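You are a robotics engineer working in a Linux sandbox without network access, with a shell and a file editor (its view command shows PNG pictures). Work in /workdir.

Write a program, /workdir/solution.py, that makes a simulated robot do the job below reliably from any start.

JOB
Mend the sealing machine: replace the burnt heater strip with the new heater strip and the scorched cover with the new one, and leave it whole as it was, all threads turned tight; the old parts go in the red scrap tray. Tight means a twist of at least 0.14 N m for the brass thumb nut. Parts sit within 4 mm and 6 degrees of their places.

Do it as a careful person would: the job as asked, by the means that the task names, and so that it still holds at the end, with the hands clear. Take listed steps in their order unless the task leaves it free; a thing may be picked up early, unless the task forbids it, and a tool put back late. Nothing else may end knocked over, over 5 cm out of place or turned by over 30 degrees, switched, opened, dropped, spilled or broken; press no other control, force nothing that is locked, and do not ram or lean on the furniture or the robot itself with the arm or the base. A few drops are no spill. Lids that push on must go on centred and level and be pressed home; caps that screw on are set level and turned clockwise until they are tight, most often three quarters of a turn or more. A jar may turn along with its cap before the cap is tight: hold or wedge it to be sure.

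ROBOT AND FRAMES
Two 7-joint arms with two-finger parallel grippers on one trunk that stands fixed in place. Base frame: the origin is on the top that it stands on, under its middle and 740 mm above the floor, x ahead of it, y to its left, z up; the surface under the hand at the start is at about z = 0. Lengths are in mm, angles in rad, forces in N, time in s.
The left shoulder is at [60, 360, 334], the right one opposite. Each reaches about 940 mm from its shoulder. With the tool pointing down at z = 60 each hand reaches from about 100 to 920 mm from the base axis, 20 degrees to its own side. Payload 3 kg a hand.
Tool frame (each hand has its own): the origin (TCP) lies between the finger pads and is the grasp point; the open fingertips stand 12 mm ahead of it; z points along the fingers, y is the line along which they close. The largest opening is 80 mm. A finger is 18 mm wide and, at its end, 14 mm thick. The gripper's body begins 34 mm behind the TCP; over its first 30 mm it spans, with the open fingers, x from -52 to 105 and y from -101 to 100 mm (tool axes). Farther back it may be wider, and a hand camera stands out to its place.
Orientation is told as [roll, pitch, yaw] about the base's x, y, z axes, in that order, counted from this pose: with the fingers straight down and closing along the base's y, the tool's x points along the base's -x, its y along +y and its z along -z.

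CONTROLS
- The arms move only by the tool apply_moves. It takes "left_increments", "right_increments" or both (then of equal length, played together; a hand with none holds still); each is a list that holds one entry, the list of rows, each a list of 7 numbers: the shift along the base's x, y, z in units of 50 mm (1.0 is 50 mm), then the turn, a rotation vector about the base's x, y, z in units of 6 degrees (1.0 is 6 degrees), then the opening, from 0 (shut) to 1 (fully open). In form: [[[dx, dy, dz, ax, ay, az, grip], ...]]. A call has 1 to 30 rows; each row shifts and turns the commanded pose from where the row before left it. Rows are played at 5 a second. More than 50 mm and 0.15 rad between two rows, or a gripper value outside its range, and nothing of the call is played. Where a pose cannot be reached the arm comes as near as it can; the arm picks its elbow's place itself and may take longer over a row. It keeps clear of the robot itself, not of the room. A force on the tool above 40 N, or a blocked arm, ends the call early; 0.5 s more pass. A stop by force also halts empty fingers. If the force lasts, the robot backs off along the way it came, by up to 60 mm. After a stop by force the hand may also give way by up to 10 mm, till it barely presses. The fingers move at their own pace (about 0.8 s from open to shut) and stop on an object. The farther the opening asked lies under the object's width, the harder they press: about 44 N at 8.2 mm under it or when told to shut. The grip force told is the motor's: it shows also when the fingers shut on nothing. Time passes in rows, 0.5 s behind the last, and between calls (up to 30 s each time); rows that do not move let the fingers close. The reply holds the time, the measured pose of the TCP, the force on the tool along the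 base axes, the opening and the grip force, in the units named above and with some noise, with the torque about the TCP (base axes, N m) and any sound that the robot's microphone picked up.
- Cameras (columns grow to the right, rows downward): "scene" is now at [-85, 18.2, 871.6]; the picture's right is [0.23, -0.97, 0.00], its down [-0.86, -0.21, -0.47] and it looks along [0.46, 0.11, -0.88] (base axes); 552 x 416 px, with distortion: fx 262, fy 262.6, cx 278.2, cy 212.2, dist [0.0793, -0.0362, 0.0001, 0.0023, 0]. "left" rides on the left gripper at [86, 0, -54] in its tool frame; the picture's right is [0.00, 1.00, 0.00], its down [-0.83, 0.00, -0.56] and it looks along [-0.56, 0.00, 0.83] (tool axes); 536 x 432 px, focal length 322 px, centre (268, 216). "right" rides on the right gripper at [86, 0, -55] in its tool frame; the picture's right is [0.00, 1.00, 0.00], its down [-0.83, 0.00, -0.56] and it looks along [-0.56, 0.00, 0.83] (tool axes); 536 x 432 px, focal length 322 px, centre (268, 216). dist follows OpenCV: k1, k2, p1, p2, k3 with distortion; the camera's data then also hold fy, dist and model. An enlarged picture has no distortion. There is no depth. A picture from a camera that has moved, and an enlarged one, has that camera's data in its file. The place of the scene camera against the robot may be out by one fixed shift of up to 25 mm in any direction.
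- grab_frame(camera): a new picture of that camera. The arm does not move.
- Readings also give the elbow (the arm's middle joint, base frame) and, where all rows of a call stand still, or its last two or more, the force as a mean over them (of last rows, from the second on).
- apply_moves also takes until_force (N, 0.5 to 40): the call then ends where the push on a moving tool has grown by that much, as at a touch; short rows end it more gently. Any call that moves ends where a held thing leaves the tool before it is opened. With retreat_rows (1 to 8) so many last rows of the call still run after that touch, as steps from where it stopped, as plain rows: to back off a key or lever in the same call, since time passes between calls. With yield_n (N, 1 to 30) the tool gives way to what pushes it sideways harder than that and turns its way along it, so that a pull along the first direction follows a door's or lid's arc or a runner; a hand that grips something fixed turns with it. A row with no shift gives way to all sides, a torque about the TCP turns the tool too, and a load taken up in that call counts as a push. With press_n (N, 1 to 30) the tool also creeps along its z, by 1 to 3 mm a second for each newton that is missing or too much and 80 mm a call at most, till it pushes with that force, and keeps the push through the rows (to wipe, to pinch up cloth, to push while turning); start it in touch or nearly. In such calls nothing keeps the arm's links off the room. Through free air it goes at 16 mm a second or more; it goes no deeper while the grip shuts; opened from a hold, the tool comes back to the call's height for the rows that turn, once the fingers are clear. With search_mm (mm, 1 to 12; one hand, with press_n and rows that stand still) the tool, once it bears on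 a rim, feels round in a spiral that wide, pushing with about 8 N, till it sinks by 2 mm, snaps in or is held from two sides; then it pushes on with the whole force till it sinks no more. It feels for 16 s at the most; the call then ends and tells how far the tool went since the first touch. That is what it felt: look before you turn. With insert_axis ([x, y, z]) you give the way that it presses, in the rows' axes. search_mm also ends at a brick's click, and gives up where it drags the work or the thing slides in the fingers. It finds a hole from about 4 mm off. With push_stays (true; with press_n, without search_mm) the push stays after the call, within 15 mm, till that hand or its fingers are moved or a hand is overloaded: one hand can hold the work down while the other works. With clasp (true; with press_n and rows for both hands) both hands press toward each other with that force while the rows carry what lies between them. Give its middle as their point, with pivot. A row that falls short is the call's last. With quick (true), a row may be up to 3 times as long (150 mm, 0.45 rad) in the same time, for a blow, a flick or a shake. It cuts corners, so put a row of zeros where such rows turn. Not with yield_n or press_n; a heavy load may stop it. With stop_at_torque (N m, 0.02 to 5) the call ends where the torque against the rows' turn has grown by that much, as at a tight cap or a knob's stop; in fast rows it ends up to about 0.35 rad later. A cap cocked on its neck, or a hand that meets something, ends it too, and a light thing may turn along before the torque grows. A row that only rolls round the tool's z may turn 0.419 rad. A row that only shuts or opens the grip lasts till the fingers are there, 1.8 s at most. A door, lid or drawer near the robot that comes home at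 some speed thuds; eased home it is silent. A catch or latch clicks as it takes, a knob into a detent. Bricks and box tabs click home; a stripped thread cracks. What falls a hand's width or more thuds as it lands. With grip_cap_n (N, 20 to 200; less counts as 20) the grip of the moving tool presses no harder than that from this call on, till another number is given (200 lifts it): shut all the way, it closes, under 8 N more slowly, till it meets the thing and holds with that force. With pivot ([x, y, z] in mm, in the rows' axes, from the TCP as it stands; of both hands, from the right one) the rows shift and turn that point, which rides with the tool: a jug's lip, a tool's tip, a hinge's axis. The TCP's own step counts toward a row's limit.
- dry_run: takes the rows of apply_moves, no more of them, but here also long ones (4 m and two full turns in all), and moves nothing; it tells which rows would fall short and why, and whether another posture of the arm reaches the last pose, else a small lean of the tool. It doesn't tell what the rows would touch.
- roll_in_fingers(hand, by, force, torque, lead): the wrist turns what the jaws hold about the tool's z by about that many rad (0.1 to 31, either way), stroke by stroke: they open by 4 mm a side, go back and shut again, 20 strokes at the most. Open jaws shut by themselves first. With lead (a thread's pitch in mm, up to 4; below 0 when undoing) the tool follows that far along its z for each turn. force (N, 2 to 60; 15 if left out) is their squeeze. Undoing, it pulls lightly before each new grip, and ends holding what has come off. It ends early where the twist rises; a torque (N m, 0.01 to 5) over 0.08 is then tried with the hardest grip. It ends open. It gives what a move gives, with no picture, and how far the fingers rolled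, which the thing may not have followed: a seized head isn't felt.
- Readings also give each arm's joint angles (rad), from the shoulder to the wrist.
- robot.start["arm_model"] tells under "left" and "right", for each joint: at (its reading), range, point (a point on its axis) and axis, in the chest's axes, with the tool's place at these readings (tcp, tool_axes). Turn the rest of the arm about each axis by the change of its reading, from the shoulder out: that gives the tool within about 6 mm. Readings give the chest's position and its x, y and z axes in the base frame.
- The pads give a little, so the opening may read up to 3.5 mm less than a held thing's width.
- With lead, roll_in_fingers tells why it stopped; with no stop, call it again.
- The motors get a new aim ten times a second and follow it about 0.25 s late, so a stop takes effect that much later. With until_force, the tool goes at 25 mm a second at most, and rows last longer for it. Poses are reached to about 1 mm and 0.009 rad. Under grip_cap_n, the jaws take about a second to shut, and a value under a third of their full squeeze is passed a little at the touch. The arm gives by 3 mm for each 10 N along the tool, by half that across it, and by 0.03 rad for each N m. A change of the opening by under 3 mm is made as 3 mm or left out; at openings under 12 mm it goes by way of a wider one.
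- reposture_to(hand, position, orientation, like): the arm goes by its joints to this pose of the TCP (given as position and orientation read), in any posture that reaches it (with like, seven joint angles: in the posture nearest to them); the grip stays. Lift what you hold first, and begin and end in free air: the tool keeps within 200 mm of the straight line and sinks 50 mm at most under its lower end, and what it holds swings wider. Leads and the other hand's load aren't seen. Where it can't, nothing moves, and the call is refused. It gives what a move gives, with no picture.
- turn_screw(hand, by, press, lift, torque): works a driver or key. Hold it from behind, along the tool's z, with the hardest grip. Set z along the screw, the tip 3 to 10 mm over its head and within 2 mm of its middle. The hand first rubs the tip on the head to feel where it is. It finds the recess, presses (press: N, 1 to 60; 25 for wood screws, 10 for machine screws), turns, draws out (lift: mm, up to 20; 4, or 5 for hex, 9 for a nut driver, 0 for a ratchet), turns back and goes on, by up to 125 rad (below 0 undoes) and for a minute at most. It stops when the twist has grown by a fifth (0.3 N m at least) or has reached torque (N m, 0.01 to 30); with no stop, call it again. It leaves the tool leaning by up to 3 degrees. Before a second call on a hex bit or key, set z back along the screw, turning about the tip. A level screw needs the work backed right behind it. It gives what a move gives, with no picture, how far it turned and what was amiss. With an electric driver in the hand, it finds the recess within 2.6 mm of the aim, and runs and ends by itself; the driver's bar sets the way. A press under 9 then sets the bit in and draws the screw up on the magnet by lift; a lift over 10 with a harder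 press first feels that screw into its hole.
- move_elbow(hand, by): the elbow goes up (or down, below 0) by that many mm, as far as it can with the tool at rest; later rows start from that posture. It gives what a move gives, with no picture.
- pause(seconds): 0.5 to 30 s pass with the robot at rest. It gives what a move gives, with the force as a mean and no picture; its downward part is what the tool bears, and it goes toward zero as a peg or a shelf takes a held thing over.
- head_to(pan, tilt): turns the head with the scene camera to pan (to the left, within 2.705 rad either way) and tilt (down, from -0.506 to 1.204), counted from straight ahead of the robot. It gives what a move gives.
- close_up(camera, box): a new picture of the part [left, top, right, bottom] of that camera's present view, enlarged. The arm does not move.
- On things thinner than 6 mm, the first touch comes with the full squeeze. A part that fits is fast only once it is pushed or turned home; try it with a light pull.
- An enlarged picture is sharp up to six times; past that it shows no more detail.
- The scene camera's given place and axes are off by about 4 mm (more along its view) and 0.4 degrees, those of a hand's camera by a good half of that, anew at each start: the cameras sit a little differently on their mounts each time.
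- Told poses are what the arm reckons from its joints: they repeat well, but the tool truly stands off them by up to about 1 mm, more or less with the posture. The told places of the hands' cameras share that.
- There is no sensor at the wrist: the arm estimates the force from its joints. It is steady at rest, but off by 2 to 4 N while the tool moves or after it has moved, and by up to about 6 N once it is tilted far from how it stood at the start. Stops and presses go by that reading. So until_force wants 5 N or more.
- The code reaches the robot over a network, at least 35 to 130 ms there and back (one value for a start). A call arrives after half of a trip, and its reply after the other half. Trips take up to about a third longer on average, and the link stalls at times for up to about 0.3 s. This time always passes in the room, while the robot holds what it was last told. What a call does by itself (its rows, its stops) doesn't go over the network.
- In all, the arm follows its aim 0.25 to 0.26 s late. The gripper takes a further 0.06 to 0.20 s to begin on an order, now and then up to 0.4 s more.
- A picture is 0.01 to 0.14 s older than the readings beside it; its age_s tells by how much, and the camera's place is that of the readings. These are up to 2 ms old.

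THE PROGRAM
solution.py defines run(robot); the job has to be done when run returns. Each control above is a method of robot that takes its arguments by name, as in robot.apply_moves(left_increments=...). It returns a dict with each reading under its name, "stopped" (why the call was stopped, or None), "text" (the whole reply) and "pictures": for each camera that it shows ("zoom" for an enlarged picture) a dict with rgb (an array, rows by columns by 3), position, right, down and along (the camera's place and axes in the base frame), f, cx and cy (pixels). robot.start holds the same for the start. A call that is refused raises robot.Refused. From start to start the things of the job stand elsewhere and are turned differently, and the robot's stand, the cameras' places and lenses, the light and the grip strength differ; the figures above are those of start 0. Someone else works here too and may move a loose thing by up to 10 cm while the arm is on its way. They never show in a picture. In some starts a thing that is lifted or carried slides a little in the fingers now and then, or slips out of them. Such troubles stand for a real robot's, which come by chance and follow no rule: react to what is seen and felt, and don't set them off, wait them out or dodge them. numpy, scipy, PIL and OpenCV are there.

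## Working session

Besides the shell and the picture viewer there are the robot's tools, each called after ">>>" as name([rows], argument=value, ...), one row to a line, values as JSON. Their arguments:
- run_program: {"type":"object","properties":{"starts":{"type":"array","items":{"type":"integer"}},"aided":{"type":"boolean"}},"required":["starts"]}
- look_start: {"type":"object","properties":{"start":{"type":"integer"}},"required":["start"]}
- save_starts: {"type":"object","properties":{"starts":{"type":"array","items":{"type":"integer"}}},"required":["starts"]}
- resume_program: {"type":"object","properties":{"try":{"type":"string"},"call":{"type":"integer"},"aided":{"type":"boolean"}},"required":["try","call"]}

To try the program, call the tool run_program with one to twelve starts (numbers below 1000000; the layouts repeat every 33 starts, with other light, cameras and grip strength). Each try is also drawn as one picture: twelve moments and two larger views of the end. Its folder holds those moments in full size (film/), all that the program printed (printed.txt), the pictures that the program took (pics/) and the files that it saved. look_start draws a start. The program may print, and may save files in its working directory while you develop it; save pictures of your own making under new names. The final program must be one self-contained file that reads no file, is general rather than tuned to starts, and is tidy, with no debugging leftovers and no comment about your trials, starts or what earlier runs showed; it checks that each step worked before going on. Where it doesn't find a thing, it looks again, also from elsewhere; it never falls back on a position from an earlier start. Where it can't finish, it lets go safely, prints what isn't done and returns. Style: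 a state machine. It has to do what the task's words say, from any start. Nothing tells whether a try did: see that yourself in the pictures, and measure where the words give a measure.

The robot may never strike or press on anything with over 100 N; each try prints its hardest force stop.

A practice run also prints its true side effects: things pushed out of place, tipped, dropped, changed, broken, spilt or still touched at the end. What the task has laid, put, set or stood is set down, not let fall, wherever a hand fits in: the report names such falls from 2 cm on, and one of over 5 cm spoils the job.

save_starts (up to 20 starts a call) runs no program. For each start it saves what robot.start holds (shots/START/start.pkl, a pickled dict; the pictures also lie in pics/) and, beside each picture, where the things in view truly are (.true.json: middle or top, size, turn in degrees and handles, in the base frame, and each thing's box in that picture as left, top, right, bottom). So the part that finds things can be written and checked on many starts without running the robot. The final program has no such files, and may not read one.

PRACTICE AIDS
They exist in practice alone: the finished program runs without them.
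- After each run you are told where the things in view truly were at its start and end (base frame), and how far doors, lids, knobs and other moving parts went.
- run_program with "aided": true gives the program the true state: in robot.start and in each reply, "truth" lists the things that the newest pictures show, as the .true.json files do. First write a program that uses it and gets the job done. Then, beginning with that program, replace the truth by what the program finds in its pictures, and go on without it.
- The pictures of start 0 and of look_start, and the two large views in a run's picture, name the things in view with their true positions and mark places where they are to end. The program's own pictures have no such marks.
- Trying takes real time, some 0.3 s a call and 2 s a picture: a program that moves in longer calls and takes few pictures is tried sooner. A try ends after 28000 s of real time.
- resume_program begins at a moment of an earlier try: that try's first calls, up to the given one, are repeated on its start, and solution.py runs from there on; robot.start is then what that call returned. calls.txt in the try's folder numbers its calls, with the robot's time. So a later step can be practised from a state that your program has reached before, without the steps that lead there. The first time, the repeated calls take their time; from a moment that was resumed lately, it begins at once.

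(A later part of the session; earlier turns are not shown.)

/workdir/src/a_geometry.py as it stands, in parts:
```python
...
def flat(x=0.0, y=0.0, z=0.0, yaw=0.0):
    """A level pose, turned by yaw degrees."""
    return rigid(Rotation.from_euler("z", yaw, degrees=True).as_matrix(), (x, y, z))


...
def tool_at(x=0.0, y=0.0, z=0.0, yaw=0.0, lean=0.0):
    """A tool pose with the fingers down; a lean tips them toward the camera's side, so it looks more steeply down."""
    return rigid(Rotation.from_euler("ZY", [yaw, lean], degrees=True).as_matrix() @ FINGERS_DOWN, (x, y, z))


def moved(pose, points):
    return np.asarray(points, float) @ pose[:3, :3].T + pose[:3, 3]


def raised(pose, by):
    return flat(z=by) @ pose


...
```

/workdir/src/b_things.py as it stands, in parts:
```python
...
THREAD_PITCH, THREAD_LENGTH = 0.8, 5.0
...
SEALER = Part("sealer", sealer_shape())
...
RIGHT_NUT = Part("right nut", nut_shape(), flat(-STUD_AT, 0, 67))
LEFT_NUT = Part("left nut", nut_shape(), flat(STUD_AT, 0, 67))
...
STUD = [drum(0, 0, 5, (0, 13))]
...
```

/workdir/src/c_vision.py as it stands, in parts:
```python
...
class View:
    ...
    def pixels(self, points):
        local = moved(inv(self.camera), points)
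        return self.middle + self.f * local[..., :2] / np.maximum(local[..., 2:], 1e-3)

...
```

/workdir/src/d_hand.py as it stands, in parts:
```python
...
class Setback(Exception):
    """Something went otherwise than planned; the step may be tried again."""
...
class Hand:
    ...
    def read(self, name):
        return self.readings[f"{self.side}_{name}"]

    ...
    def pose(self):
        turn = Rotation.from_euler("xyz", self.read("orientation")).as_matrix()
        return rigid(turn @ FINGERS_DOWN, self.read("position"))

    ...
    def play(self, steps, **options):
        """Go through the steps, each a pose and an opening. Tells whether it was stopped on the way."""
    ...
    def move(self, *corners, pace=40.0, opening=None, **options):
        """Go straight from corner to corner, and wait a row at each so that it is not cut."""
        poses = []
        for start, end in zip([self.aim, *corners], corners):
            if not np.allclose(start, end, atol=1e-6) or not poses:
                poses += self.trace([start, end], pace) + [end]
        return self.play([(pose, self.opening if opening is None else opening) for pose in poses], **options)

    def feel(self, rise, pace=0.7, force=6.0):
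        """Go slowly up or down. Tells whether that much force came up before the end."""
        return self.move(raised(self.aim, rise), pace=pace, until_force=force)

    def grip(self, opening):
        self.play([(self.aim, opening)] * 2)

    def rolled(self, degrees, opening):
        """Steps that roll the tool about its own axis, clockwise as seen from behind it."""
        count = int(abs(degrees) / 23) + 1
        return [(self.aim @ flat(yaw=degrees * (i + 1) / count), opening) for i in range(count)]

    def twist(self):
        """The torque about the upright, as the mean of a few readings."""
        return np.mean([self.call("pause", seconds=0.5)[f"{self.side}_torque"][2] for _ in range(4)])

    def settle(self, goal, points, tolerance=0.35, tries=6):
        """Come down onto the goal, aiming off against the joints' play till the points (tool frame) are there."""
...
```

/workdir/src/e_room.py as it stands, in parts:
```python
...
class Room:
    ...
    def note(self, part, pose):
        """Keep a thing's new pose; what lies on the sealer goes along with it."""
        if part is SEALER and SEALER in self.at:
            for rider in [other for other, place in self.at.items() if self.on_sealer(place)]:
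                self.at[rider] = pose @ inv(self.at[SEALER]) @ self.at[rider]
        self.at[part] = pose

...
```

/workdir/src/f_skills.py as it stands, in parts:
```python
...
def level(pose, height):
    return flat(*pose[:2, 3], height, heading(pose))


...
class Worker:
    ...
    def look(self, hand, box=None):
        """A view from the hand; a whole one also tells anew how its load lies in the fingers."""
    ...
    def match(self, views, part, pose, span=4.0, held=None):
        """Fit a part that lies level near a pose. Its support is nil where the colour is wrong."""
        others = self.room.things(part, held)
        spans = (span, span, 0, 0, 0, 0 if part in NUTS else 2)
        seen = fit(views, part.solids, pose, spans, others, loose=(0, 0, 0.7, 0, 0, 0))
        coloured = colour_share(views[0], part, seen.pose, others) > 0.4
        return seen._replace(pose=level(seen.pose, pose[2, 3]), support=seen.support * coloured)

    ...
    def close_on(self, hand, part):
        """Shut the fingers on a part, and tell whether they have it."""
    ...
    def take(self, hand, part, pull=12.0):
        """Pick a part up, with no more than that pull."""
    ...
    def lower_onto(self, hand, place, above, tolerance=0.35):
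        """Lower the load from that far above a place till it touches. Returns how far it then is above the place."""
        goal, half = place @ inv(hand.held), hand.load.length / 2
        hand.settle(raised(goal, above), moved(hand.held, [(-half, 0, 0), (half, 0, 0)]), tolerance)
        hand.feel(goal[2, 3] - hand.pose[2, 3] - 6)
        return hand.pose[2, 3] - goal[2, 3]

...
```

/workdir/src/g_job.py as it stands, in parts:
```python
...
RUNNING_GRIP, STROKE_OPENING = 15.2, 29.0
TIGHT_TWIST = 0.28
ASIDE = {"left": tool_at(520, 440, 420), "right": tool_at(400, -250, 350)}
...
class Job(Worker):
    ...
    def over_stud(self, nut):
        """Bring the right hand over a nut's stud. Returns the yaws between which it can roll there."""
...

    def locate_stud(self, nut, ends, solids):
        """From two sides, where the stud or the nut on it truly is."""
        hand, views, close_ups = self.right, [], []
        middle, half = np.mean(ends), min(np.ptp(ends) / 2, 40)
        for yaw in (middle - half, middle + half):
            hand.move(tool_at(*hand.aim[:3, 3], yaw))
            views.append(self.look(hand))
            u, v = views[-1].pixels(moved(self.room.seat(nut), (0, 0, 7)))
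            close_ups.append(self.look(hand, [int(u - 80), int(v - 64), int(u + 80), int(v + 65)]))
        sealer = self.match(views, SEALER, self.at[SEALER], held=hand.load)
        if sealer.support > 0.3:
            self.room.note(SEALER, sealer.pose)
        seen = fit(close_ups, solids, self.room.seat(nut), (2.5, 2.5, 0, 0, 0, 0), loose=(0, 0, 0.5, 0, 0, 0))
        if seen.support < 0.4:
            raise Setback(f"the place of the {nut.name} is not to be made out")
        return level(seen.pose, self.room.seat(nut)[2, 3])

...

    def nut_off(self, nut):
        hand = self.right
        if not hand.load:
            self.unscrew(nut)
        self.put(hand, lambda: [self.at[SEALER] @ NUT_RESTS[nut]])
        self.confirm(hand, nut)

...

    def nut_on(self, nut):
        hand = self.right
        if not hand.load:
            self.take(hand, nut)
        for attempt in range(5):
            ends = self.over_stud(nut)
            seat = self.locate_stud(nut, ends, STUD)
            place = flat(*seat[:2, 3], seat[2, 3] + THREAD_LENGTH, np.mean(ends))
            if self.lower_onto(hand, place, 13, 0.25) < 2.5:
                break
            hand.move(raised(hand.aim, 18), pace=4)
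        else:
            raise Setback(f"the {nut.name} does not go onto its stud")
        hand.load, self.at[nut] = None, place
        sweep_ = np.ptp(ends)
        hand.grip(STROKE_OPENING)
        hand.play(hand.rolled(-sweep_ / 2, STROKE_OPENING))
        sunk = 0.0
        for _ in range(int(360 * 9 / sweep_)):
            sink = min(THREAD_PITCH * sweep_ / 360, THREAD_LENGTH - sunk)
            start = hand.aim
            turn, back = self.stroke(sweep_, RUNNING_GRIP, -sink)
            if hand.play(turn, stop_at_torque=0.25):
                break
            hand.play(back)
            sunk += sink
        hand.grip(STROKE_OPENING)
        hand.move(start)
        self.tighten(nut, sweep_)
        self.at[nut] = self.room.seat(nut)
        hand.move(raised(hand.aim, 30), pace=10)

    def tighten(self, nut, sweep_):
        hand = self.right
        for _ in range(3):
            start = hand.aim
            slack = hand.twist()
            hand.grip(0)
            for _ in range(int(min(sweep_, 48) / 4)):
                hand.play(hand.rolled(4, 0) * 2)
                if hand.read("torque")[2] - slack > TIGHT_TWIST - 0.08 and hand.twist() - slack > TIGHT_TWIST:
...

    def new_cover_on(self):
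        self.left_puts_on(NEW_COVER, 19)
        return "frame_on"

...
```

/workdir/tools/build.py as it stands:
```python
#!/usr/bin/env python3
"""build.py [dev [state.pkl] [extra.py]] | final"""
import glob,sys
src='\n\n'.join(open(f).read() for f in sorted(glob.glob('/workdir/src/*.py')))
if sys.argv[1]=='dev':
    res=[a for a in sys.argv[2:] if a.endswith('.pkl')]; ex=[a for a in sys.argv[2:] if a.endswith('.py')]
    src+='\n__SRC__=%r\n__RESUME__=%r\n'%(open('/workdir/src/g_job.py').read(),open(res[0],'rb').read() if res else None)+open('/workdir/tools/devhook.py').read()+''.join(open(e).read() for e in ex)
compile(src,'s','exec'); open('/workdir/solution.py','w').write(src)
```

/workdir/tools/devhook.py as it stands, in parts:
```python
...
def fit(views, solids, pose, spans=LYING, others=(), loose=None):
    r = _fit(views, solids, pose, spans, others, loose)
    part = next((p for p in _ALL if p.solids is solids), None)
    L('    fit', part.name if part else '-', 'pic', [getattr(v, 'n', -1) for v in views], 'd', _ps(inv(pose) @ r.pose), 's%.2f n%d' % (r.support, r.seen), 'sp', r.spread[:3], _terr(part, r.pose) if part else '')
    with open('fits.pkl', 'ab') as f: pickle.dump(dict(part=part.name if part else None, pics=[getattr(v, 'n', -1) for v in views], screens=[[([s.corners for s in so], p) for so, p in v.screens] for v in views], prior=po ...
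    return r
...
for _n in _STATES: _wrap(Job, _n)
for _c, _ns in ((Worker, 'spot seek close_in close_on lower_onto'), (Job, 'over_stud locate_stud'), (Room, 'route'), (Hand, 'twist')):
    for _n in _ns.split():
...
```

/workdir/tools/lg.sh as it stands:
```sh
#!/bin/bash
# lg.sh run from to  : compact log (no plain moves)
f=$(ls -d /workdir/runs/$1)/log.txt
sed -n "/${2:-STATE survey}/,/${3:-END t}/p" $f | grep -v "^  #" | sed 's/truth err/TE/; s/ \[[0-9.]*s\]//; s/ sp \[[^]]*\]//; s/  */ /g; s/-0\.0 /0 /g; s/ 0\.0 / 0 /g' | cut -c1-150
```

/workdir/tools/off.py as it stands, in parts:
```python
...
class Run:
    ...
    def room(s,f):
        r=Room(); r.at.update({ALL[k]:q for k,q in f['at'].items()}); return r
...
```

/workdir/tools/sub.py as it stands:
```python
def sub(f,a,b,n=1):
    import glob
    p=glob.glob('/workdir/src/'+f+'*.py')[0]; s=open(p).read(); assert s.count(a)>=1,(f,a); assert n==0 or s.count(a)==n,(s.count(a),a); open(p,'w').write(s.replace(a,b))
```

```bash
cd /workdir; f=runs/024_start0/log.txt; grep -n "STATE" $f; sed -n '/#262 /,/#356 /p' $f | grep "^  #\|twist" | awk '{ $1=$1; print }' | sed 's/ F \[[^]]*\]//' | cut -c1-150 | head -120
```

```text
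1:== STATE old_strip_out call 150 t 0
42:== STATE find_spares call 175 t 355.9
65:== STATE new_strip_on call 183 t 364.4
110:== STATE left_nut_on call 212 t 417.2
268:== STATE right_nut_on call 353 t 629.8
388:== STATE right_nut_on call 464 t 807.7
#262 519.0 R apply n10 [252.9, 269.3, 82.4] [64.6 0.2 0.4] Tz 0.19 w 19.8 q [1. 0.3 0.3] {'stop_at_torque': 0.25}
#263 521.8 R apply n10 [252.5, 269.6, 82.6] [-115.1 0. 0.3] Tz 0.14 w 28.8 q [ 0.6 0.8 -2.5]
#264 525.0 R apply n10 [253.1, 269.3, 82.0] [64.8 0.3 0.4] Tz 0.18 w 19.8 q [1. 0.3 0.3] {'stop_at_torque': 0.25}
#265 527.7 R apply n10 [252.9, 269.0, 82.0] [-115.3 0. 0. ] Tz 0.12 w 28.8 q [ 0.6 0.8 -2.5]
#266 531.5 R apply n10 [253.2, 269.5, 81.5] [64.6 0.3 0.2] Tz 0.19 w 19.8 q [1. 0.3 0.3] {'stop_at_torque': 0.25}
#267 534.2 R apply n10 [252.7, 269.4, 81.5] [-115.3 0. 0.3] Tz 0.24 w 28.8 q [ 0.6 0.8 -2.5]
#268 536.5 R apply n10 [252.3, 269.4, 81.1] [163. 0. 0.1] Tz 0.22 w 20.5 q [ 0.7 0.6 -1.2] {'stop_at_torque': 0.25} stopped in row 6 (right hand): the
#269 537.6 R apply n2 [252.3, 269.4, 81.0] [163. 0. 0.1] Tz 0.18 w 29.2 q [ 0.7 0.6 -1.2]
#270 540.8 R apply n13 [252.0, 269.4, 81.3] [-115.2 0.1 0.1] Tz 0.17 w 29.2 q [ 0.6 0.8 -2.5]
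#271 541.8 R pause n0 [251.9, 269.4, 81.3] [-115.3 0.1 0.1] Tz 0.17 w 29.2 q [ 0.6 0.8 -2.5] {'seconds': 0.5}
#272 542.9 R pause n0 [251.9, 269.4, 81.3] [-115.3 0.1 0.1] Tz 0.17 w 29.2 q [ 0.6 0.8 -2.5] {'seconds': 0.5}
#273 543.9 R pause n0 [251.9, 269.4, 81.3] [-115.3 0.1 0.1] Tz 0.16 w 29.2 q [ 0.6 0.8 -2.5] {'seconds': 0.5}
#274 545.0 R pause n0 [251.9, 269.4, 81.3] [-115.3 0.1 0.1] Tz 0.17 w 29.2 q [ 0.6 0.8 -2.5] {'seconds': 0.5}
< twist -> 0.17 [0.0s]
#275 546.3 R apply n2 [252.6, 269.1, 81.3] [-115.2 0.1 0.2] Tz 0.24 w 20.9 q [ 0.6 0.8 -2.5]
#276 547.3 R apply n2 [252.5, 269.0, 81.3] [-119. -0.3 -0.1] Tz 0.25 w 20.9 q [ 0.6 0.8 -2.5]
#277 548.3 R apply n2 [252.7, 269.3, 81.2] [-123. -0.1 0.2] Tz 0.25 w 20.9 q [ 0.6 0.8 -2.4]
#278 549.2 R apply n2 [252.5, 269.0, 81.2] [-127.2 -0.1 0.1] Tz 0.23 w 20.9 q [ 0.6 0.8 -2.3]
#279 550.2 R apply n2 [252.8, 269.4, 81.2] [-131.1 -0.1 0.1] Tz 0.26 w 20.9 q [ 0.6 0.8 -2.3]
#280 551.1 R apply n2 [252.3, 269.0, 81.2] [-135.3 -0.1 0.1] Tz 0.19 w 20.5 q [ 0.6 0.8 -2.2]
#281 552.1 R apply n2 [252.6, 269.2, 81.2] [-139.6 -0.1 0. ] Tz 0.04 w 20.2 q [ 0.6 0.7 -2.1]
#282 553.1 R apply n2 [252.4, 269.1, 81.1] [-143.5 -0.1 0. ] Tz 0.03 w 19.8 q [ 0.6 0.7 -2.1]
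#283 554.0 R apply n2 [252.4, 269.1, 81.1] [-146.8 -0.2 0. ] Tz 0.29 w 19.4 q [ 0.6 0.7 -2. ]
#284 555.0 R apply n2 [252.4, 269.1, 81.1] [-150.7 -0.2 0. ] Tz 0.38 w 19.8 q [ 0.6 0.7 -2. ]
#285 556.0 R pause n0 [252.4, 269.1, 81.1] [-150.9 -0.2 0. ] Tz 0.4 w 19.8 q [ 0.6 0.7 -2. ] {'seconds': 0.5}
#286 557.1 R pause n0 [252.4, 269.1, 81.1] [-151. -0.2 0. ] Tz 0.32 w 19.8 q [ 0.6 0.7 -2. ] {'seconds': 0.5}
#287 558.1 R pause n0 [252.4, 269.1, 81.1] [-151. -0.2 0. ] Tz 0.26 w 19.8 q [ 0.6 0.7 -2. ] {'seconds': 0.5}
#288 559.2 R pause n0 [252.4, 269.1, 81.1] [-151. -0.2 0. ] Tz 0.33 w 19.8 q [ 0.6 0.7 -2. ] {'seconds': 0.5}
< twist -> 0.33 [0.0s]
#289 560.1 R apply n2 [252.4, 269.2, 81.1] [-154.7 -0.2 0. ] Tz 0.41 w 19.8 q [ 0.7 0.7 -1.9]
#290 561.2 R pause n0 [252.4, 269.1, 81.1] [-154.9 -0.1 0. ] Tz 0.39 w 19.8 q [ 0.7 0.7 -1.9] {'seconds': 0.5}
#291 562.2 R pause n0 [252.4, 269.1, 81.1] [-154.9 -0.1 -0.1] Tz 0.28 w 19.8 q [ 0.7 0.7 -1.9] {'seconds': 0.5}
#292 563.3 R pause n0 [252.4, 269.1, 81.1] [-154.9 -0.1 0. ] Tz 0.39 w 19.8 q [ 0.7 0.7 -1.9] {'seconds': 0.5}
#293 564.3 R pause n0 [252.4, 269.1, 81.1] [-154.9 -0.1 -0.1] Tz 0.29 w 19.8 q [ 0.7 0.7 -1.9] {'seconds': 0.5}
< twist -> 0.34 [0.0s]
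#294 565.3 R apply n2 [252.3, 269.1, 81.1] [-158.6 -0.1 0. ] Tz 0.6 w 19.8 q [ 0.7 0.7 -1.8]
#295 566.3 R pause n0 [252.3, 269.1, 81.1] [-158.8 -0.1 0. ] Tz 0.41 w 19.8 q [ 0.7 0.7 -1.8] {'seconds': 0.5}
#296 567.4 R pause n0 [252.3, 269.1, 81.1] [-158.9 -0.1 0. ] Tz 0.4 w 19.8 q [ 0.7 0.7 -1.8] {'seconds': 0.5}
#297 568.4 R pause n0 [252.3, 269.1, 81.1] [-158.9 -0.1 0. ] Tz 0.43 w 19.8 q [ 0.7 0.7 -1.8] {'seconds': 0.5}
#298 569.5 R pause n0 [252.3, 269.1, 81.1] [-158.9 -0.1 0. ] Tz 0.49 w 19.8 q [ 0.7 0.7 -1.8] {'seconds': 0.5}
< twist -> 0.43 [0.0s]
#299 570.4 R apply n2 [252.2, 269.1, 81.1] [-162.4 -0.1 0. ] Tz 0.55 w 19.8 q [ 0.7 0.7 -1.8]
#300 571.5 R pause n0 [252.2, 269.1, 81.1] [-162.6 -0.1 0. ] Tz 0.33 w 19.8 q [ 0.7 0.7 -1.8] {'seconds': 0.5}
#301 572.5 R pause n0 [252.2, 269.1, 81.1] [-162.6 -0.1 0. ] Tz 0.28 w 19.8 q [ 0.7 0.7 -1.8] {'seconds': 0.5}
#302 573.6 R pause n0 [252.2, 269.1, 81.1] [-162.7 -0.1 0. ] Tz 0.36 w 19.8 q [ 0.7 0.7 -1.8] {'seconds': 0.5}
#303 574.6 R pause n0 [252.2, 269.1, 81.1] [-162.6 -0.1 0. ] Tz 0.31 w 19.8 q [ 0.7 0.7 -1.8] {'seconds': 0.5}
< twist -> 0.32 [0.0s]
#304 576.2 R apply n2 [252.2, 269.1, 81.1] [-163.2 -0.1 0. ] Tz 0.1 w 28.8 q [ 0.7 0.7 -1.8]
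#305 578.4 R apply n8 [252.5, 269.2, 81.4] [-115.2 0.2 0. ] Tz 0.23 w 28.8 q [ 0.6 0.8 -2.5]
#306 579.4 R pause n0 [252.4, 269.2, 81.4] [-115.2 0.2 0. ] Tz 0.25 w 28.8 q [ 0.6 0.8 -2.5] {'seconds': 0.5}
#307 580.5 R pause n0 [252.4, 269.2, 81.4] [-115.2 0.2 0. ] Tz 0.25 w 28.8 q [ 0.6 0.8 -2.5] {'seconds': 0.5}
#308 581.5 R pause n0 [252.4, 269.2, 81.4] [-115.2 0.2 0. ] Tz 0.24 w 28.8 q [ 0.6 0.8 -2.5] {'seconds': 0.5}
#309 582.6 R pause n0 [252.4, 269.2, 81.4] [-115.2 0.2 0. ] Tz 0.23 w 28.8 q [ 0.6 0.8 -2.5] {'seconds': 0.5}
< twist -> 0.24 [0.0s]
#310 583.7 R apply n2 [252.6, 269.1, 81.4] [-115.2 0.2 0. ] Tz 0.36 w 19.4 q [ 0.6 0.8 -2.5]
#311 584.7 R apply n2 [252.5, 268.9, 81.4] [-118.4 0.1 0.1] Tz 0.57 w 19.8 q [ 0.6 0.8 -2.5]
#312 585.7 R pause n0 [252.4, 268.9, 81.3] [-118.7 0.1 0.1] Tz 0.56 w 19.8 q [ 0.6 0.8 -2.5] {'seconds': 0.5}
#313 586.8 R pause n0 [252.5, 269.0, 81.3] [-118.7 0.1 0.2] Tz 0.42 w 19.8 q [ 0.6 0.8 -2.5] {'seconds': 0.5}
#314 587.8 R pause n0 [252.5, 269.0, 81.3] [-118.7 0.1 0.2] Tz 0.46 w 19.8 q [ 0.6 0.8 -2.5] {'seconds': 0.5}
#315 588.9 R pause n0 [252.5, 269.0, 81.3] [-118.7 0.1 0.2] Tz 0.47 w 19.8 q [ 0.6 0.8 -2.5] {'seconds': 0.5}
< twist -> 0.48 [0.0s]
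#316 589.8 R apply n2 [252.8, 269.5, 81.3] [-122.6 0.1 0.2] Tz 0.51 w 20.2 q [ 0.6 0.8 -2.4]
#317 590.9 R pause n0 [252.8, 269.5, 81.3] [-122.8 0.1 0.2] Tz 0.39 w 20.2 q [ 0.6 0.8 -2.4] {'seconds': 0.5}
#318 591.9 R pause n0 [252.8, 269.5, 81.3] [-122.8 0.1 0.2] Tz 0.47 w 20.2 q [ 0.6 0.8 -2.4] {'seconds': 0.5}
#319 593.0 R pause n0 [252.8, 269.5, 81.3] [-122.8 0.1 0.2] Tz 0.42 w 20.2 q [ 0.6 0.8 -2.4] {'seconds': 0.5}
#320 594.0 R pause n0 [252.8, 269.5, 81.3] [-122.8 0.1 0.2] Tz 0.45 w 20.2 q [ 0.6 0.8 -2.4] {'seconds': 0.5}
< twist -> 0.43 [0.0s]
#321 595.0 R apply n2 [252.7, 269.3, 81.3] [-126.6 0.2 0.1] Tz 0.54 w 20.5 q [ 0.6 0.8 -2.3]
#322 596.0 R pause n0 [252.6, 269.4, 81.3] [-126.8 0.2 0.2] Tz 0.39 w 20.5 q [ 0.6 0.8 -2.3] {'seconds': 0.5}
#323 597.1 R pause n0 [252.6, 269.3, 81.3] [-126.8 0.2 0.2] Tz 0.25 w 20.5 q [ 0.6 0.8 -2.3] {'seconds': 0.5}
#324 598.1 R pause n0 [252.6, 269.3, 81.3] [-126.8 0.2 0.2] Tz 0.36 w 20.5 q [ 0.6 0.8 -2.3] {'seconds': 0.5}
#325 599.2 R pause n0 [252.6, 269.3, 81.3] [-126.8 0.2 0.2] Tz 0.35 w 20.5 q [ 0.6 0.8 -2.3] {'seconds': 0.5}
< twist -> 0.34 [0.0s]
#326 600.1 R apply n2 [252.5, 269.1, 81.3] [-130.6 0. 0.1] Tz 0.38 w 20.9 q [ 0.6 0.8 -2.3]
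#327 601.1 R apply n2 [252.6, 269.2, 81.3] [-134.7 0. 0.2] Tz 0.44 w 20.9 q [ 0.6 0.8 -2.2]
#328 602.1 R apply n2 [252.4, 269.1, 81.3] [-139.1 0. 0.2] Tz 0.37 w 20.9 q [ 0.6 0.7 -2.1]
#329 603.0 R apply n2 [252.4, 269.1, 81.2] [-143. 0. 0.2] Tz 0.28 w 20.9 q [ 0.6 0.7 -2.1]
#330 604.0 R apply n2 [252.4, 269.2, 81.2] [-147.3 0. 0.1] Tz 0.2 w 20.9 q [ 0.6 0.7 -2. ]
#331 604.9 R apply n2 [252.4, 269.2, 81.2] [-151.3 -0.1 0.1] Tz 0.16 w 20.5 q [ 0.6 0.7 -2. ]
#332 605.9 R apply n2 [252.5, 269.2, 81.2] [-155.2 -0.1 0. ] Tz -0.1 w 20.2 q [ 0.7 0.7 -1.9]
#333 606.9 R apply n2 [252.4, 269.2, 81.2] [-159.5 -0.1 0. ] Tz 0.08 w 19.8 q [ 0.7 0.7 -1.8]
#334 607.8 R apply n2 [252.3, 269.2, 81.2] [-162.9 -0.1 0. ] Tz 0.31 w 19.4 q [ 0.7 0.7 -1.8]
#335 609.0 R apply n2 [252.3, 269.2, 81.1] [-163.4 -0.2 0. ] Tz 0.18 w 29.5 q [ 0.7 0.7 -1.8]
#336 611.1 R apply n8 [252.0, 269.2, 80.7] [-115.4 0.1 0.1] Tz 0.21 w 29.5 q [ 0.6 0.8 -2.5]
#337 612.2 R pause n0 [251.9, 269.3, 80.8] [-115.4 0.1 0.1] Tz 0.21 w 29.5 q [ 0.6 0.8 -2.5] {'seconds': 0.5}
#338 613.2 R pause n0 [251.9, 269.3, 80.8] [-115.4 0.1 0.1] Tz 0.22 w 29.5 q [ 0.6 0.8 -2.5] {'seconds': 0.5}
#339 614.3 R pause n0 [252.0, 269.3, 80.8] [-115.4 0.1 0.1] Tz 0.22 w 29.5 q [ 0.6 0.8 -2.5] {'seconds': 0.5}
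#340 615.4 R pause n0 [251.9, 269.3, 80.8] [-115.4 0.1 0.1] Tz 0.22 w 29.5 q [ 0.6 0.8 -2.5] {'seconds': 0.5}
< twist -> 0.22 [0.0s]
#341 616.5 R apply n2 [252.6, 269.1, 80.9] [-115.5 0.1 0. ] Tz 0.02 w 19.8 q [ 0.6 0.8 -2.5]
#342 617.5 R apply n2 [252.7, 269.3, 81.1] [-118.9 0.1 0. ] Tz 0.53 w 19.8 q [ 0.6 0.8 -2.5]
#343 618.5 R pause n0 [252.7, 269.3, 81.1] [-119.1 0. 0. ] Tz 0.42 w 19.8 q [ 0.6 0.8 -2.5] {'seconds': 0.5}
#344 619.6 R pause n0 [252.7, 269.3, 81.1] [-119.1 0. 0. ] Tz 0.33 w 19.8 q [ 0.6 0.8 -2.5] {'seconds': 0.5}
#345 620.6 R pause n0 [252.7, 269.3, 81.1] [-119.1 0. 0. ] Tz 0.34 w 19.8 q [ 0.6 0.8 -2.5] {'seconds': 0.5}
#346 621.7 R pause n0 [252.7, 269.2, 81.1] [-119.1 0. 0. ] Tz 0.43 w 19.8 q [ 0.6 0.8 -2.5] {'seconds': 0.5}
< twist -> 0.38 [0.0s]
#347 622.6 R apply n2 [252.4, 269.0, 81.1] [-122.4 0. 0.1] Tz 0.68 w 19.8 q [ 0.6 0.8 -2.4]
#348 623.7 R pause n0 [252.5, 269.0, 81.1] [-122.7 0. 0.1] Tz 0.54 w 19.8 q [ 0.6 0.8 -2.4] {'seconds': 0.5}
#349 624.7 R pause n0 [252.5, 269.0, 81.1] [-122.8 0. 0.1] Tz 0.42 w 19.8 q [ 0.6 0.8 -2.4] {'seconds': 0.5}
#350 625.8 R pause n0 [252.5, 269.0, 81.1] [-122.8 0. 0.1] Tz 0.53 w 19.8 q [ 0.6 0.8 -2.4] {'seconds': 0.5}
#351 626.8 R pause n0 [252.5, 269.0, 81.1] [-122.8 0. 0.1] Tz 0.51 w 19.8 q [ 0.6 0.8 -2.4] {'seconds': 0.5}
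< twist -> 0.5 [0.0s]
#352 628.4 R apply n2 [252.5, 269.1, 81.1] [-122.9 0. 0.1] Tz 0.24 w 28.8 q [ 0.6 0.8 -2.4]
#353 629.8 R apply n4 [252.5, 269.5, 111.5] [-122.9 0. 0.1] Tz 0.0 w 28.8 q [ 0.6 0.8 -2.4]
#355 636.5 R apply n30 [311.7, 67.0, 151.0] [51.6 -0.2 -0.1] Tz 0.21 w 31.7 q [0.6 0.5 0.2]
#356 638.7 R apply n8 [326.7, 14.9, 151.2] [ 3.5 0. -0.2] Tz 0.16 w 31.7 q [0.6 0.4 0.9]
```

View /workdir/start0/pics/000_scene.png

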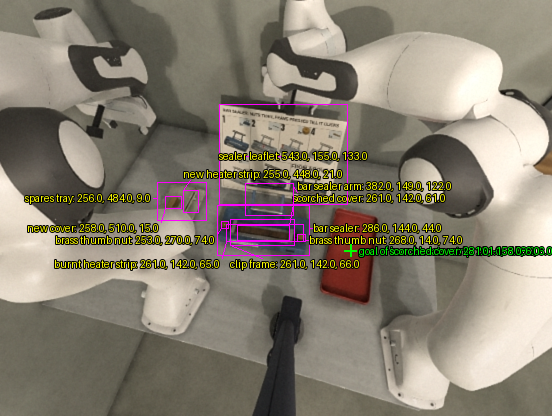

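```bash
cd /workdir
cat > /tmp/p.py <<'E'
import sys; sys.path.insert(0,'/workdir/tools')
from sub import sub
s=open('/workdir/src/g_job.py').read()
a=s.index('    def locate_stud('); b=s.index('    def nut_off(')
s=s[:a]+'''    def locate_stud(self, nut, ends, solids, travel=0.0):
        """From two sides, where the stud truly is, or the nut that may stand up to travel above its seat."""
        hand, views, close_ups = self.right, [], []
        middle, half = np.mean(ends), min(np.ptp(ends) / 2, 40)
        for yaw in (middle - half, middle + half):
            hand.move(tool_at(*hand.aim[:3, 3], yaw))
            views.append(self.look(hand))
            u, v = views[-1].pixels(moved(self.room.seat(nut), (0, 0, 9)))
            close_ups.append(self.look(hand, [int(u - 80), int(v - 64), int(u + 80), int(v + 65)]))
        sealer = self.match(views, SEALER, self.at[SEALER], held=hand.load)
        if sealer.support > 0.3:
            self.room.note(SEALER, sealer.pose)
        fits = [fit(close_ups, solids, raised(self.room.seat(nut), rise), (2.5, 2.5, 0, 0, 0, 0),
                    loose=(0, 0, 0.7, 0, 0, 0)) for rise in np.arange(0, travel + 1, 1.25)]
        seen = max(fits, key=lambda seen: seen.support)
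        if seen.support < 0.4:
            raise Setback(f"the place of the {nut.name} is not to be made out")
        return level(seen.pose, seen.pose[2, 3] if travel else self.room.seat(nut)[2, 3])

    def get_round(self, nut):
        """Bring the open fingers round a nut on its stud. Returns the degrees that they can roll there."""
        hand = self.right
        ends = self.over_stud(nut)
        self.at[nut] = self.locate_stud(nut, ends, nut.solids, THREAD_LENGTH)
        grasp = tool_at(*moved(self.at[nut], (0, 0, nut.hold.height)), np.mean(ends))
        hand.settle(raised(grasp, 22), [(0, 0, 0)], 0.3)
        if hand.feel(-22, 2.5, 8):
            raise Setback(f"the fingers do not get round the {nut.name}")
        return np.ptp(ends)

    def spin(self, nut, turns, sweep_, grip=RUNNING_GRIP):
        """Turn a nut on (or off, below 0) in strokes of sweep_ degrees about the hand's present yaw."""
        hand, seat = self.right, self.room.seat(nut)[2, 3]
        strokes = int(np.ceil(360 * abs(turns) / sweep_))
        stroke = 360 * turns / strokes
        hand.play(hand.rolled(-stroke / 2, STROKE_OPENING))
        for _ in range(strokes):
            start, forth = hand.aim, hand.rolled(stroke, grip)
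            height = self.at[nut][2, 3]
            rise = np.clip(height - THREAD_PITCH * stroke / 360, seat, seat + THREAD_LENGTH) - height
            back = [pose for pose, _ in reversed(forth)] + [start, raised(start, rise)]
            if hand.play([(start, grip), *forth, forth[-1], *((pose, STROKE_OPENING) for pose in back)]):
                raise Setback(f"the hand was stopped while turning the {nut.name}")
            self.at[nut] = raised(self.at[nut], rise)
        hand.play(hand.rolled(stroke / 2, STROKE_OPENING))

    def unscrew(self, nut):
        hand, sweep_ = self.right, self.get_round(nut)
        for turns in (6.5, 1.0, 1.0, 2.0):
            self.spin(nut, -0.5, sweep_, grip=0)
            self.spin(nut, -turns, sweep_)
            start = hand.aim
            if not self.close_on(hand, nut):
                raise Setback(f"the {nut.name} is not between the fingers")
            if not hand.feel(14, 1.0, 8):
                hand.move(raised(hand.aim, 14))
                return
            hand.grip_nothing(STROKE_OPENING)
            hand.move(start)
            self.at[nut] = start @ hand.held
        raise Setback(f"the {nut.name} does not come off")

'''+s[b:]
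a=s.index('    def nut_on('); b=s.index('    def new_cover_on(')
s=s[:a]+'''    def nut_on(self, nut):
        hand = self.right
        if not hand.load:
            self.take(hand, nut)
        for _ in range(5):
            ends = self.over_stud(nut)
            seat = self.locate_stud(nut, ends, STUD)
            place = flat(*moved(seat, (0, 0, THREAD_LENGTH)), np.mean(ends))
            if self.lower_onto(hand, place, 13, 0.25) < 2.5:
                hand.grip_nothing(STROKE_OPENING)
                self.at[nut] = place
                self.spin(nut, THREAD_LENGTH / THREAD_PITCH + 0.25, np.ptp(ends))
                hand.move(raised(hand.aim, 30), pace=10)
                return
            hand.move(raised(hand.aim, 18), pace=4)
        raise Setback(f"the {nut.name} does not go onto its stud")

    def nut_tight(self, nut):
        """Tells whether the nut is down on the strip and tight."""
        hand, sweep_ = self.right, self.get_round(nut)
        gap = self.at[nut][2, 3] - self.room.seat(nut)[2, 3]
        for _ in range(4):
            if self.bears_twist(min(sweep_, 80)):
                hand.move(raised(hand.aim, 30), pace=10)
                return gap < 1.5
            self.spin(nut, max(gap / THREAD_PITCH / 2, 0.5), sweep_)
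        raise Setback(f"the {nut.name} does not get tight")

    def bears_twist(self, sweep_):
        """Turn the nut on in the hardest grip. It is tight once its corners force the fingers apart under twist.

        The stroke ends there, since past a corner the squeeze would turn it back.
        """
        hand, middle = self.right, self.right.aim
        hand.play(hand.rolled(-sweep_ / 2, STROKE_OPENING))
        slack, widths, twist, tight = hand.twist(), [], 0.0, False
        hand.grip(0)
        while not tight and len(widths) < sweep_ // 4:
            hand.play(hand.rolled(4, 0) * 2)
            widths.append(hand.read("width"))
            if hand.read("torque")[2] - slack > TIGHT_TWIST - 0.05:
                twist = max(twist, hand.twist() - slack)
            tight = twist > TIGHT_TWIST and widths[-1] > min(widths) + 0.5
        hand.grip(STROKE_OPENING)
        hand.move(middle)
        return tight

    def left_nut_on(self):
        self.nut_on(LEFT_NUT)
        return "left_nut_tight"

    def left_nut_tight(self):
        return "right_nut_on" if self.nut_tight(LEFT_NUT) else "left_nut_tight"

    def right_nut_on(self):
        self.nut_on(RIGHT_NUT)
        return "right_nut_tight"

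    def right_nut_tight(self):
        return "new_cover_on" if self.nut_tight(RIGHT_NUT) else "right_nut_tight"

'''+s[b:]
s=s.replace('TIGHT_TWIST = 0.28','TIGHT_TWIST = 0.19')
open('/workdir/src/g_job.py','w').write(s)
sub('d','''    def rolled(''','''    def grip_nothing(self, opening):
        self.load = None
        self.grip(opening)

    def rolled(''')
sub('d','for _ in range(4)])','for _ in range(3)])')
E
python3 /tmp/p.py; sed -i "s/('return \"' in __SRC__/('return \"' in __SRC__/" tools/devhook.py; sed -i "s/(Job, 'over_stud locate_stud')/(Job, 'over_stud locate_stud bears_twist')/" tools/devhook.py; tools/build.py dev runs/024_start0/state_right_nut_on_353.pkl
```

```text
(no output)
```

>>> resume_program(try="024_start0", call=353, aided=true)

```text
start 0: the program ran to its end; ended at 977 s after 220 calls; force stops 0; side effects: none; picture: runs/025_start0/film.png
truly, at the start (base frame, mm): bar sealer middle [286.0, 144.0, 44.0], turned -87.0 degrees; new heater strip middle [255.0, 448.0, 21.0], turned -3.0 degrees; new cover middle [258.0, 510.0, 15.0], turned -3.0 degrees; clip frame middle [261.0, 142.0, 66.0], turned -87.0 degrees; brass thumb nut middle [253.0, 270.0, 74.0], turned -87.0 degrees; brass thumb nut middle [268.0, 14.0, 74.0], turned -87.0 degrees; burnt heater strip middle [261.0, 142.0, 65.0], turned -87.0 degrees; scorched cover middle [261.0, 142.0, 61.0], turned -87.0 degrees; red scrap tray top [281.0, -158.0, 6.0], turned -92.0 degrees; sealer leaflet middle [543.0, 155.0, 133.0], turned -87.0 degrees; bar sealer arm middle [382.0, 149.0, 122.0], turned to 135.0 degrees (shut 0.0, open 135.0); spares tray middle [256.0, 484.0, 9.0], turned -93.0 degrees
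truly, at the end (base frame, mm): bar sealer middle [285.0, 142.0, 44.0], turned -87.0 degrees; new heater strip middle [261.0, 142.0, 64.0], turned -87.0 degrees; new cover middle [260.0, 142.0, 61.0], turned -87.0 degrees; clip frame middle [260.0, 141.0, 66.0], turned -87.0 degrees; brass thumb nut middle [253.0, 269.0, 74.0], turned -141.0 degrees; brass thumb nut middle [267.0, 13.0, 74.0], turned -132.0 degrees; burnt heater strip middle [282.0, -131.0, 9.0], turned 178.0 degrees; scorched cover middle [309.0, -192.0, 15.0], turned 177.0 degrees; red scrap tray top [281.0, -158.0, 6.0], turned -92.0 degrees; bar sealer arm middle [382.0, 148.0, 122.0], turned to 135.0 degrees (shut 0.0, open 135.0); red scrap tray middle [281.0, -158.0, 12.0], turned -92.0 degrees; sealer leaflet middle [543.0, 155.0, 133.0], turned -87.0 degrees
truly, parts that move: bar sealer arm turns from 0 (shut) to 135 (open) degrees: 135 at the start, 135 to 135 on the way, 135 at the end
frame_on: the right hand was stopped on its way
t 976.8
```

```bash
cd /workdir; tools/lg.sh '025*' 'STATE right_nut_on' | grep -v "fit -\|twist ->"
```

```text
== STATE right_nut_on call 353 t 0
 < route right -> [252. 269. 151.] [289. 142. 152.] [326. 15. 152.] [326. 15. 152.]
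 fit right nut pic [1] d (-0.1 1.1 0.1 | 0 0 -0.00) s0.80 n48 TE [-0.3 -0.1 0.1] -22.53 tilt 0
 < spot right right nut -> 1.08
 fit right nut pic [2] d (0 0 0.3 | 0 0 -0.00) s0.78 n62 TE [-0.3 -0.1 0.3] -22.53 tilt 0
 < spot right right nut -> 0.05
 fit right nut pic [3] d (0 0 0.2 | 0 0 -0.00) s0.73 n76 TE [-0.3 -0.1 0.2] -22.53 tilt 0
 fit right nut pic [3] d (0 0 0.2 | 0 0 -0.00) s0.73 n76 TE [-0.3 -0.1 0.2] -22.53 tilt 0
 fit right nut pic [3] d (-2.8 -1.6 0.1 | 0 0 -0.00) s0.24 n49 TE [-55.8 -9. 0.1] -22.53 tilt 0
 fit right nut pic [3] d (0.5 -0.8 0 | 0 0 0.00) s0.24 n64 TE [-13. 17.2 0. ] -22.53 tilt 0
 fit right nut pic [3] d (-1.5 -1.2 0.4 | 0 0 -0.00) s0.38 n64 TE [-61.7 -8.6 0.4] -22.53 tilt 0
 fit right nut pic [3] d (-0.4 0.5 -0.2 | 0 0.0 0.00) s0.27 n58 TE [ -9.1 -18.8 -0.2] -22.53 tilt 0
 fit right nut pic [3] d (1.0 -0.1 0.1 | 0 0 -0.00) s0.29 n26 TE [ 9.1 47.9 0.1] -22.53 tilt 0
 < spot right right nut -> 0.03
 < close_in right right nut -> True
 < close_on right right nut -> True
 < route right -> [325. 16. 101.] [297. 15. 107.] [268. 14. 113.] [268. 14. 113.]
 < over_stud right nut -> [-16.53 163.47]
 fit right nut pic [4] d (0.2 0 0.0 | 0 0.0 0.00) s0.78 n46 TE [-0.4 0.2 -0.2] -23.42 tilt 0
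 fit right nut pic [6] d (0 0 0 | 0 0 0.00) s0.75 n46 TE [ 0.3 0. -0.1] -22.67 tilt 0
 fit sealer pic [4, 6] d (0.4 -0.3 -0.2 | 0 0 -0.09) s0.75 n444 TE [-0.3 0.1 -0.2] 0.38 tilt 0
 < locate_stud right nut -> (267.9 13.8 67.0 | 0 0.0 93.38)
 < lower_onto right -> 0.03
== STATE right_nut_tight call 399 t 742.8
 < route right -> [268. 14. 111.] [268. 14. 112.] [268. 14. 113.] [268. 14. 113.]
 < over_stud right nut -> [-16.62 163.38]
 fit sealer pic [8, 10] d (-0.5 0.7 -0.5 | 0 0 0.04) s0.84 n428 TE [-0. -0.5 -0.5] 0.41 tilt 0
 fit right nut pic [9, 11] d (-0.2 0.4 -0.2 | 0 0.0 0.00) s0.81 n338 TE [-0.8 -0.8 -0.2] 30.41 tilt 0
 fit right nut pic [9, 11] d (-0.6 1.3 -0.4 | 0 0.0 0.00) s0.47 n341 TE [-1.6 -1.3 0.9] 30.41 tilt 0
 fit right nut pic [9, 11] d (0.5 0.6 0.1 | 0 0 0.00) s0.32 n343 TE [-1. -0.2 2.6] 30.41 tilt 0
 fit right nut pic [9, 11] d (-0.1 0.4 -0.1 | 0 0.0 0.00) s0.32 n344 TE [-0.7 -0.8 3.7] 30.41 tilt 0
 fit right nut pic [9, 11] d (-0.4 0.9 -0.4 | 0 0 0.00) s0.27 n347 TE [-1.3 -1.1 4.6] 30.41 tilt 0
 < locate_stud right nut -> (267.2 13.2 66.8 | 0 0.0 93.41)
== STATE new_cover_on call 491 t 843.1
 < route right -> [267. 12. 112.] [ 334. -119. 231.] [ 400. -250. 350.] [ 400. -250. 350.]
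 < route left -> [520. 440. 420.] [403. 475. 259.] [287. 510. 98.] [287. 510. 98.]
 fit new cover pic [12] d (0.9 -1.1 -0.1 | 0 0.0 0.09) s0.97 n200 TE [-0.7 0.6 -0.1] 0.28 tilt 0
 < spot left new cover -> 1.54
 fit new cover pic [13] d (0.5 -0.4 0.2 | 0 0.0 -0.02) s0.43 n212 TE [-0.2 0.2 0.2] 0.27 tilt 0
 fit new cover pic [13] d (0.5 -0.4 0.2 | 0 0.0 -0.02) s0.43 n212 TE [-0.2 0.2 0.2] 0.27 tilt 0
 fit new cover pic [13] d (-0.3 -0.6 0.2 | 0 0.0 -0.01) s0.33 n242 TE [-33.5 1.8 0.2] 0.27 tilt 0
 fit new cover pic [13] d (-0.4 1.2 0.2 | 0 0 0.04) s0.00 n307 TE [-20.8 34.3 0.2] 0.32 tilt 0
 fit new cover pic [13] d (-0.3 0.6 0.2 | 0 0 0.01) s0.00 n296 TE [-44.2 35.4 0.2] 0.30 tilt 0
 fit new cover pic [13] d (3.7 -0.3 -0.1 | 0 0 0.14) s0.38 n214 TE [ -6. -66.4 -0.1] 0.42 tilt 0
 fit new cover pic [13] d (0.2 0.1 0 | 0 0 0.14) s0.37 n240 TE [-18.5 -65.9 -0. ] 0.42 tilt 0
 < spot left new cover -> None
 < route left -> [288. 509. 98.] [285. 510. 164.] [282. 511. 230.] [282. 511. 230.]
 fit new cover pic [14] d (-0.2 0.7 -0.1 | 0 0.0 -0.03) s1.00 n114 TE [-0.9 1.3 -0.1] 0.26 tilt 0
 fit new cover pic [14] d (-0.2 0.7 -0.1 | 0 0.0 -0.03) s1.00 n114 TE [-0.9 1.3 -0.1] 0.26 tilt 0
 fit new cover pic [14] d (-0.5 0.3 -0.1 | 0 0.0 0.00) s0.42 n168 TE [ 0.6 33.3 -0.1] 0.29 tilt 0
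 fit new cover pic [14] d (2.5 0.9 -0.1 | 0 0.0 0.10) s0.25 n167 TE [-46.8 35.6 -0.1] 0.38 tilt 0
 fit new cover pic [14] d (-5.3 -0.9 0 | 0 0.0 0.08) s0.34 n156 TE [-13.2 -72.1 0. ] 0.37 tilt 0
 fit new cover pic [14] d (3.5 -0.5 0 | 0 0.0 0.08) s0.33 n159 TE [-13.4 -72.1 -0. ] 0.37 tilt 0
 fit new cover pic [14] d (0.9 2.0 0 | 0 0.0 -0.05) s0.00 n136 TE [66.8 63.8 -0. ] 0.24 tilt 0
 < spot left new cover -> 0.75
 < seek left new cover -> None
 < close_in left new cover -> False
 < route left -> [282. 511. 230.] [285. 510. 164.] [288. 510. 98.] [288. 510. 98.]
 fit new cover pic [15] d (0.5 -0.7 0.1 | 0 0.0 -0.04) s1.00 n200 TE [-0.4 0.5 0.1] 0.22 tilt 0
 < spot left new cover -> 0.95
 fit new cover pic [16] d (0.5 -0.1 0 | 0 0.0 0.07) s0.93 n210 TE [0.1 0.4 0. ] 0.28 tilt 0
 < spot left new cover -> 0.6
 fit new cover pic [17] d (0.3 -0.2 0 | 0 0.0 -0.08) s0.94 n162 TE [ 0.3 0.2 -0. ] 0.21 tilt 0
 < spot left new cover -> 0.44
 < close_in left new cover -> True
 < close_on left new cover -> True
 < route left -> [246. 510. 158.] [240. 331. 158.] [234. 152. 158.] [234. 152. 105.]
 fit new cover pic [18] d (-0.3 0 -0.3 | 0 0.4 0.15) s0.94 n136 TE [ 0.3 -0. 0.2] 0.46 tilt 0
 fit sealer pic [18] d (-0.2 -0.1 0.6 | 0 0 -0.51) s0.90 n123 TE [0.1 0.3 0.6] -0.10 tilt 0
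 < spot left sealer -> 1.54
 < lower_onto left -> -0.32
 fit new cover pic [19] d (-1.4 0.4 0.9 | 0 0.0 0.02) s1.00 n200 TE [0.5 0.4 0.9] -0.08 tilt 0
 < spot left new cover -> 1.46
 < route left -> [262. 111. 185.] [391. 276. 302.] [520. 440. 420.] [520. 440. 420.]
== STATE frame_on call 532 t 906.9
 < route right -> [ 400. -250. 350.] [ 485. -263. 224.] [ 570. -275. 98.] [ 570. -275. 98.]
 fit clip frame pic [20] d (-0.2 0.2 0 | 0 0 0.05) s0.71 n345 TE [-0.5 -0.4 0. ] -0.21 tilt 0
 fit clip frame pic [20] d (-0.2 0.2 0 | 0 0 0.05) s0.71 n345 TE [-0.5 -0.4 0. ] -0.21 tilt 0
 fit clip frame pic [20] d (0 0.3 0 | 0 0 0.04) s0.64 n330 TE [ -0.5 -12.2 0. ] -0.22 tilt 0
 fit clip frame pic [20] d (1.1 0.2 0 | 0 0 0.06) s0.38 n342 TE [-0.4 11.4 -0. ] -0.20 tilt 0
 fit clip frame pic [20] d (0 0.3 -0.1 | 0 0 0.04) s0.63 n311 TE [ -0.6 -21.2 -0.1] -0.22 tilt 0
 fit clip frame pic [20] d (-0.3 -2.3 0.2 | 0 0 0.02) s0.39 n345 TE [11.1 -0.4 0.2] -0.24 tilt 0
 fit clip frame pic [20] d (2.1 0.1 -0.1 | 0 0.0 0.17) s0.13 n302 TE [-0.3 57.4 -0.1] -0.10 tilt 0
 < spot right clip frame -> 0.41
 fit clip frame pic [21] d (-0.4 -0.4 -0.1 | 0 0 0.03) s0.59 n452 TE [-0.1 -0.8 -0.1] -0.19 tilt 0
 fit clip frame pic [21] d (-0.4 -0.4 -0.1 | 0 0 0.03) s0.59 n452 TE [-0.1 -0.8 -0.1] -0.19 tilt 0
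 fit clip frame pic [21] d (-1.6 -0.3 0 | 0 0.0 0.02) s0.53 n439 TE [ -0.2 -14.1 -0. ] -0.19 tilt 0
 fit clip frame pic [21] d (1.4 -0.5 -0.4 | 0 0 0.10) s0.28 n417 TE [ 0. 11.4 -0.4] -0.11 tilt 0
 fit clip frame pic [21] d (-0.5 -0.3 -0.1 | 0 0.0 0.00) s0.64 n410 TE [ -0.2 -27.9 -0.1] -0.21 tilt 0
 fit clip frame pic [21] d (0.1 -1.8 1.1 | 0 0 0.03) s0.37 n451 TE [11.8 -0.3 1.1] -0.18 tilt 0
 fit clip frame pic [21] d (-0.1 -1.0 0 | 0 0 0.88) s0.28 n372 TE [ 11. -12.5 -0. ] 0.67 tilt 0
 < spot right clip frame -> None
 < route right -> [ 569. -275. 98.] [ 582. -268. 164.] [ 595. -260. 230.] [ 595. -260. 230.]
PRINT frame_on: the right hand was stopped on its way
== STATE frame_on call 540 t 918.3
 < route right -> [ 585. -265. 188.] [ 577. -270. 143.] [ 569. -275. 98.] [ 569. -275. 98.]
 fit clip frame pic [22] d (0.4 -0.1 0.1 | 0 0 -0.07) s0.70 n330 TE [-0.4 0. 0.1] -0.29 tilt 0
 fit clip frame pic [22] d (0.4 -0.1 0.1 | 0 0 -0.07) s0.70 n330 TE [-0.4 0. 0.1] -0.29 tilt 0
 fit clip frame pic [22] d (-0.2 0 0 | 0 0 -0.05) s0.63 n317 TE [ -0.5 -11.1 -0. ] -0.27 tilt 0
 fit clip frame pic [22] d (0.2 -0.1 0 | 0 0.0 -0.05) s0.36 n343 TE [-0.3 11.8 -0. ] -0.26 tilt 0
 fit clip frame pic [22] d (-0.4 0 0.0 | 0 0 -0.07) s0.53 n313 TE [ -0.5 -21.8 0. ] -0.28 tilt 0
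 fit clip frame pic [22] d (0.4 -1.1 0.3 | 0 0 -0.05) s0.38 n331 TE [11.1 -0. 0.3] -0.27 tilt 0
 fit clip frame pic [22] d (-1.3 -1.0 0.7 | 0 0 -0.04) s0.37 n318 TE [ 11. -12.2 0.7] -0.25 tilt 0
 < spot right clip frame -> 0.58
 fit clip frame pic [23] d (-0.5 -0.1 -0.3 | 0 0 0.03) s0.76 n436 TE [-0.3 -0.4 -0.3] -0.26 tilt 0
 < spot right clip frame -> 0.53
 fit clip frame pic [24] d (0.0 0 0.0 | 0 0 0.04) s0.77 n459 TE [-0.3 -0.4 0. ] -0.22 tilt 0
 < spot right clip frame -> 0.12
 < close_in right clip frame -> True
 < close_on right clip frame -> True
 < route right -> [ 570. -276. 208.] [ 303. -159. 208.] [236. 125. 208.] [236. 125. 102.]
 fit clip frame pic [25] d (0.1 -0.1 -0.2 | 0 0.1 0.11) s0.88 n440 TE [ 0.2 -0.5 -0.2] -0.18 tilt 0
 fit sealer pic [25] d (-0.3 0.4 -0.4 | 0 0.0 0.42) s0.70 n40 TE [-0.3 0. -0.4] 0.32 tilt 0
 < spot right sealer -> 1.54
 < lower_onto right -> 1.15
 fit clip frame pic [26] d (0.5 0.1 1.4 | 0 0.0 0.08) s0.89 n355 TE [-0.3 0.2 0.4] 0.40 tilt 0
 < spot right clip frame -> 0.64
== STATE frame_home call 563 t 958.7
== STATE inspect call 570 t 972.5
 < route right -> [260. 141. 154.] [245. 91. 255.] [230. 40. 355.] [230. 40. 355.]
 fit sealer pic [27] d (1.2 -1.3 -0.1 | 0 0 -0.30) s0.93 n125 TE [ 1. 1.3 -0.1] 0.02 tilt 0
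 < spot right sealer -> 2.51
END t 976.8 calls 573 cpu 7.296536993
```

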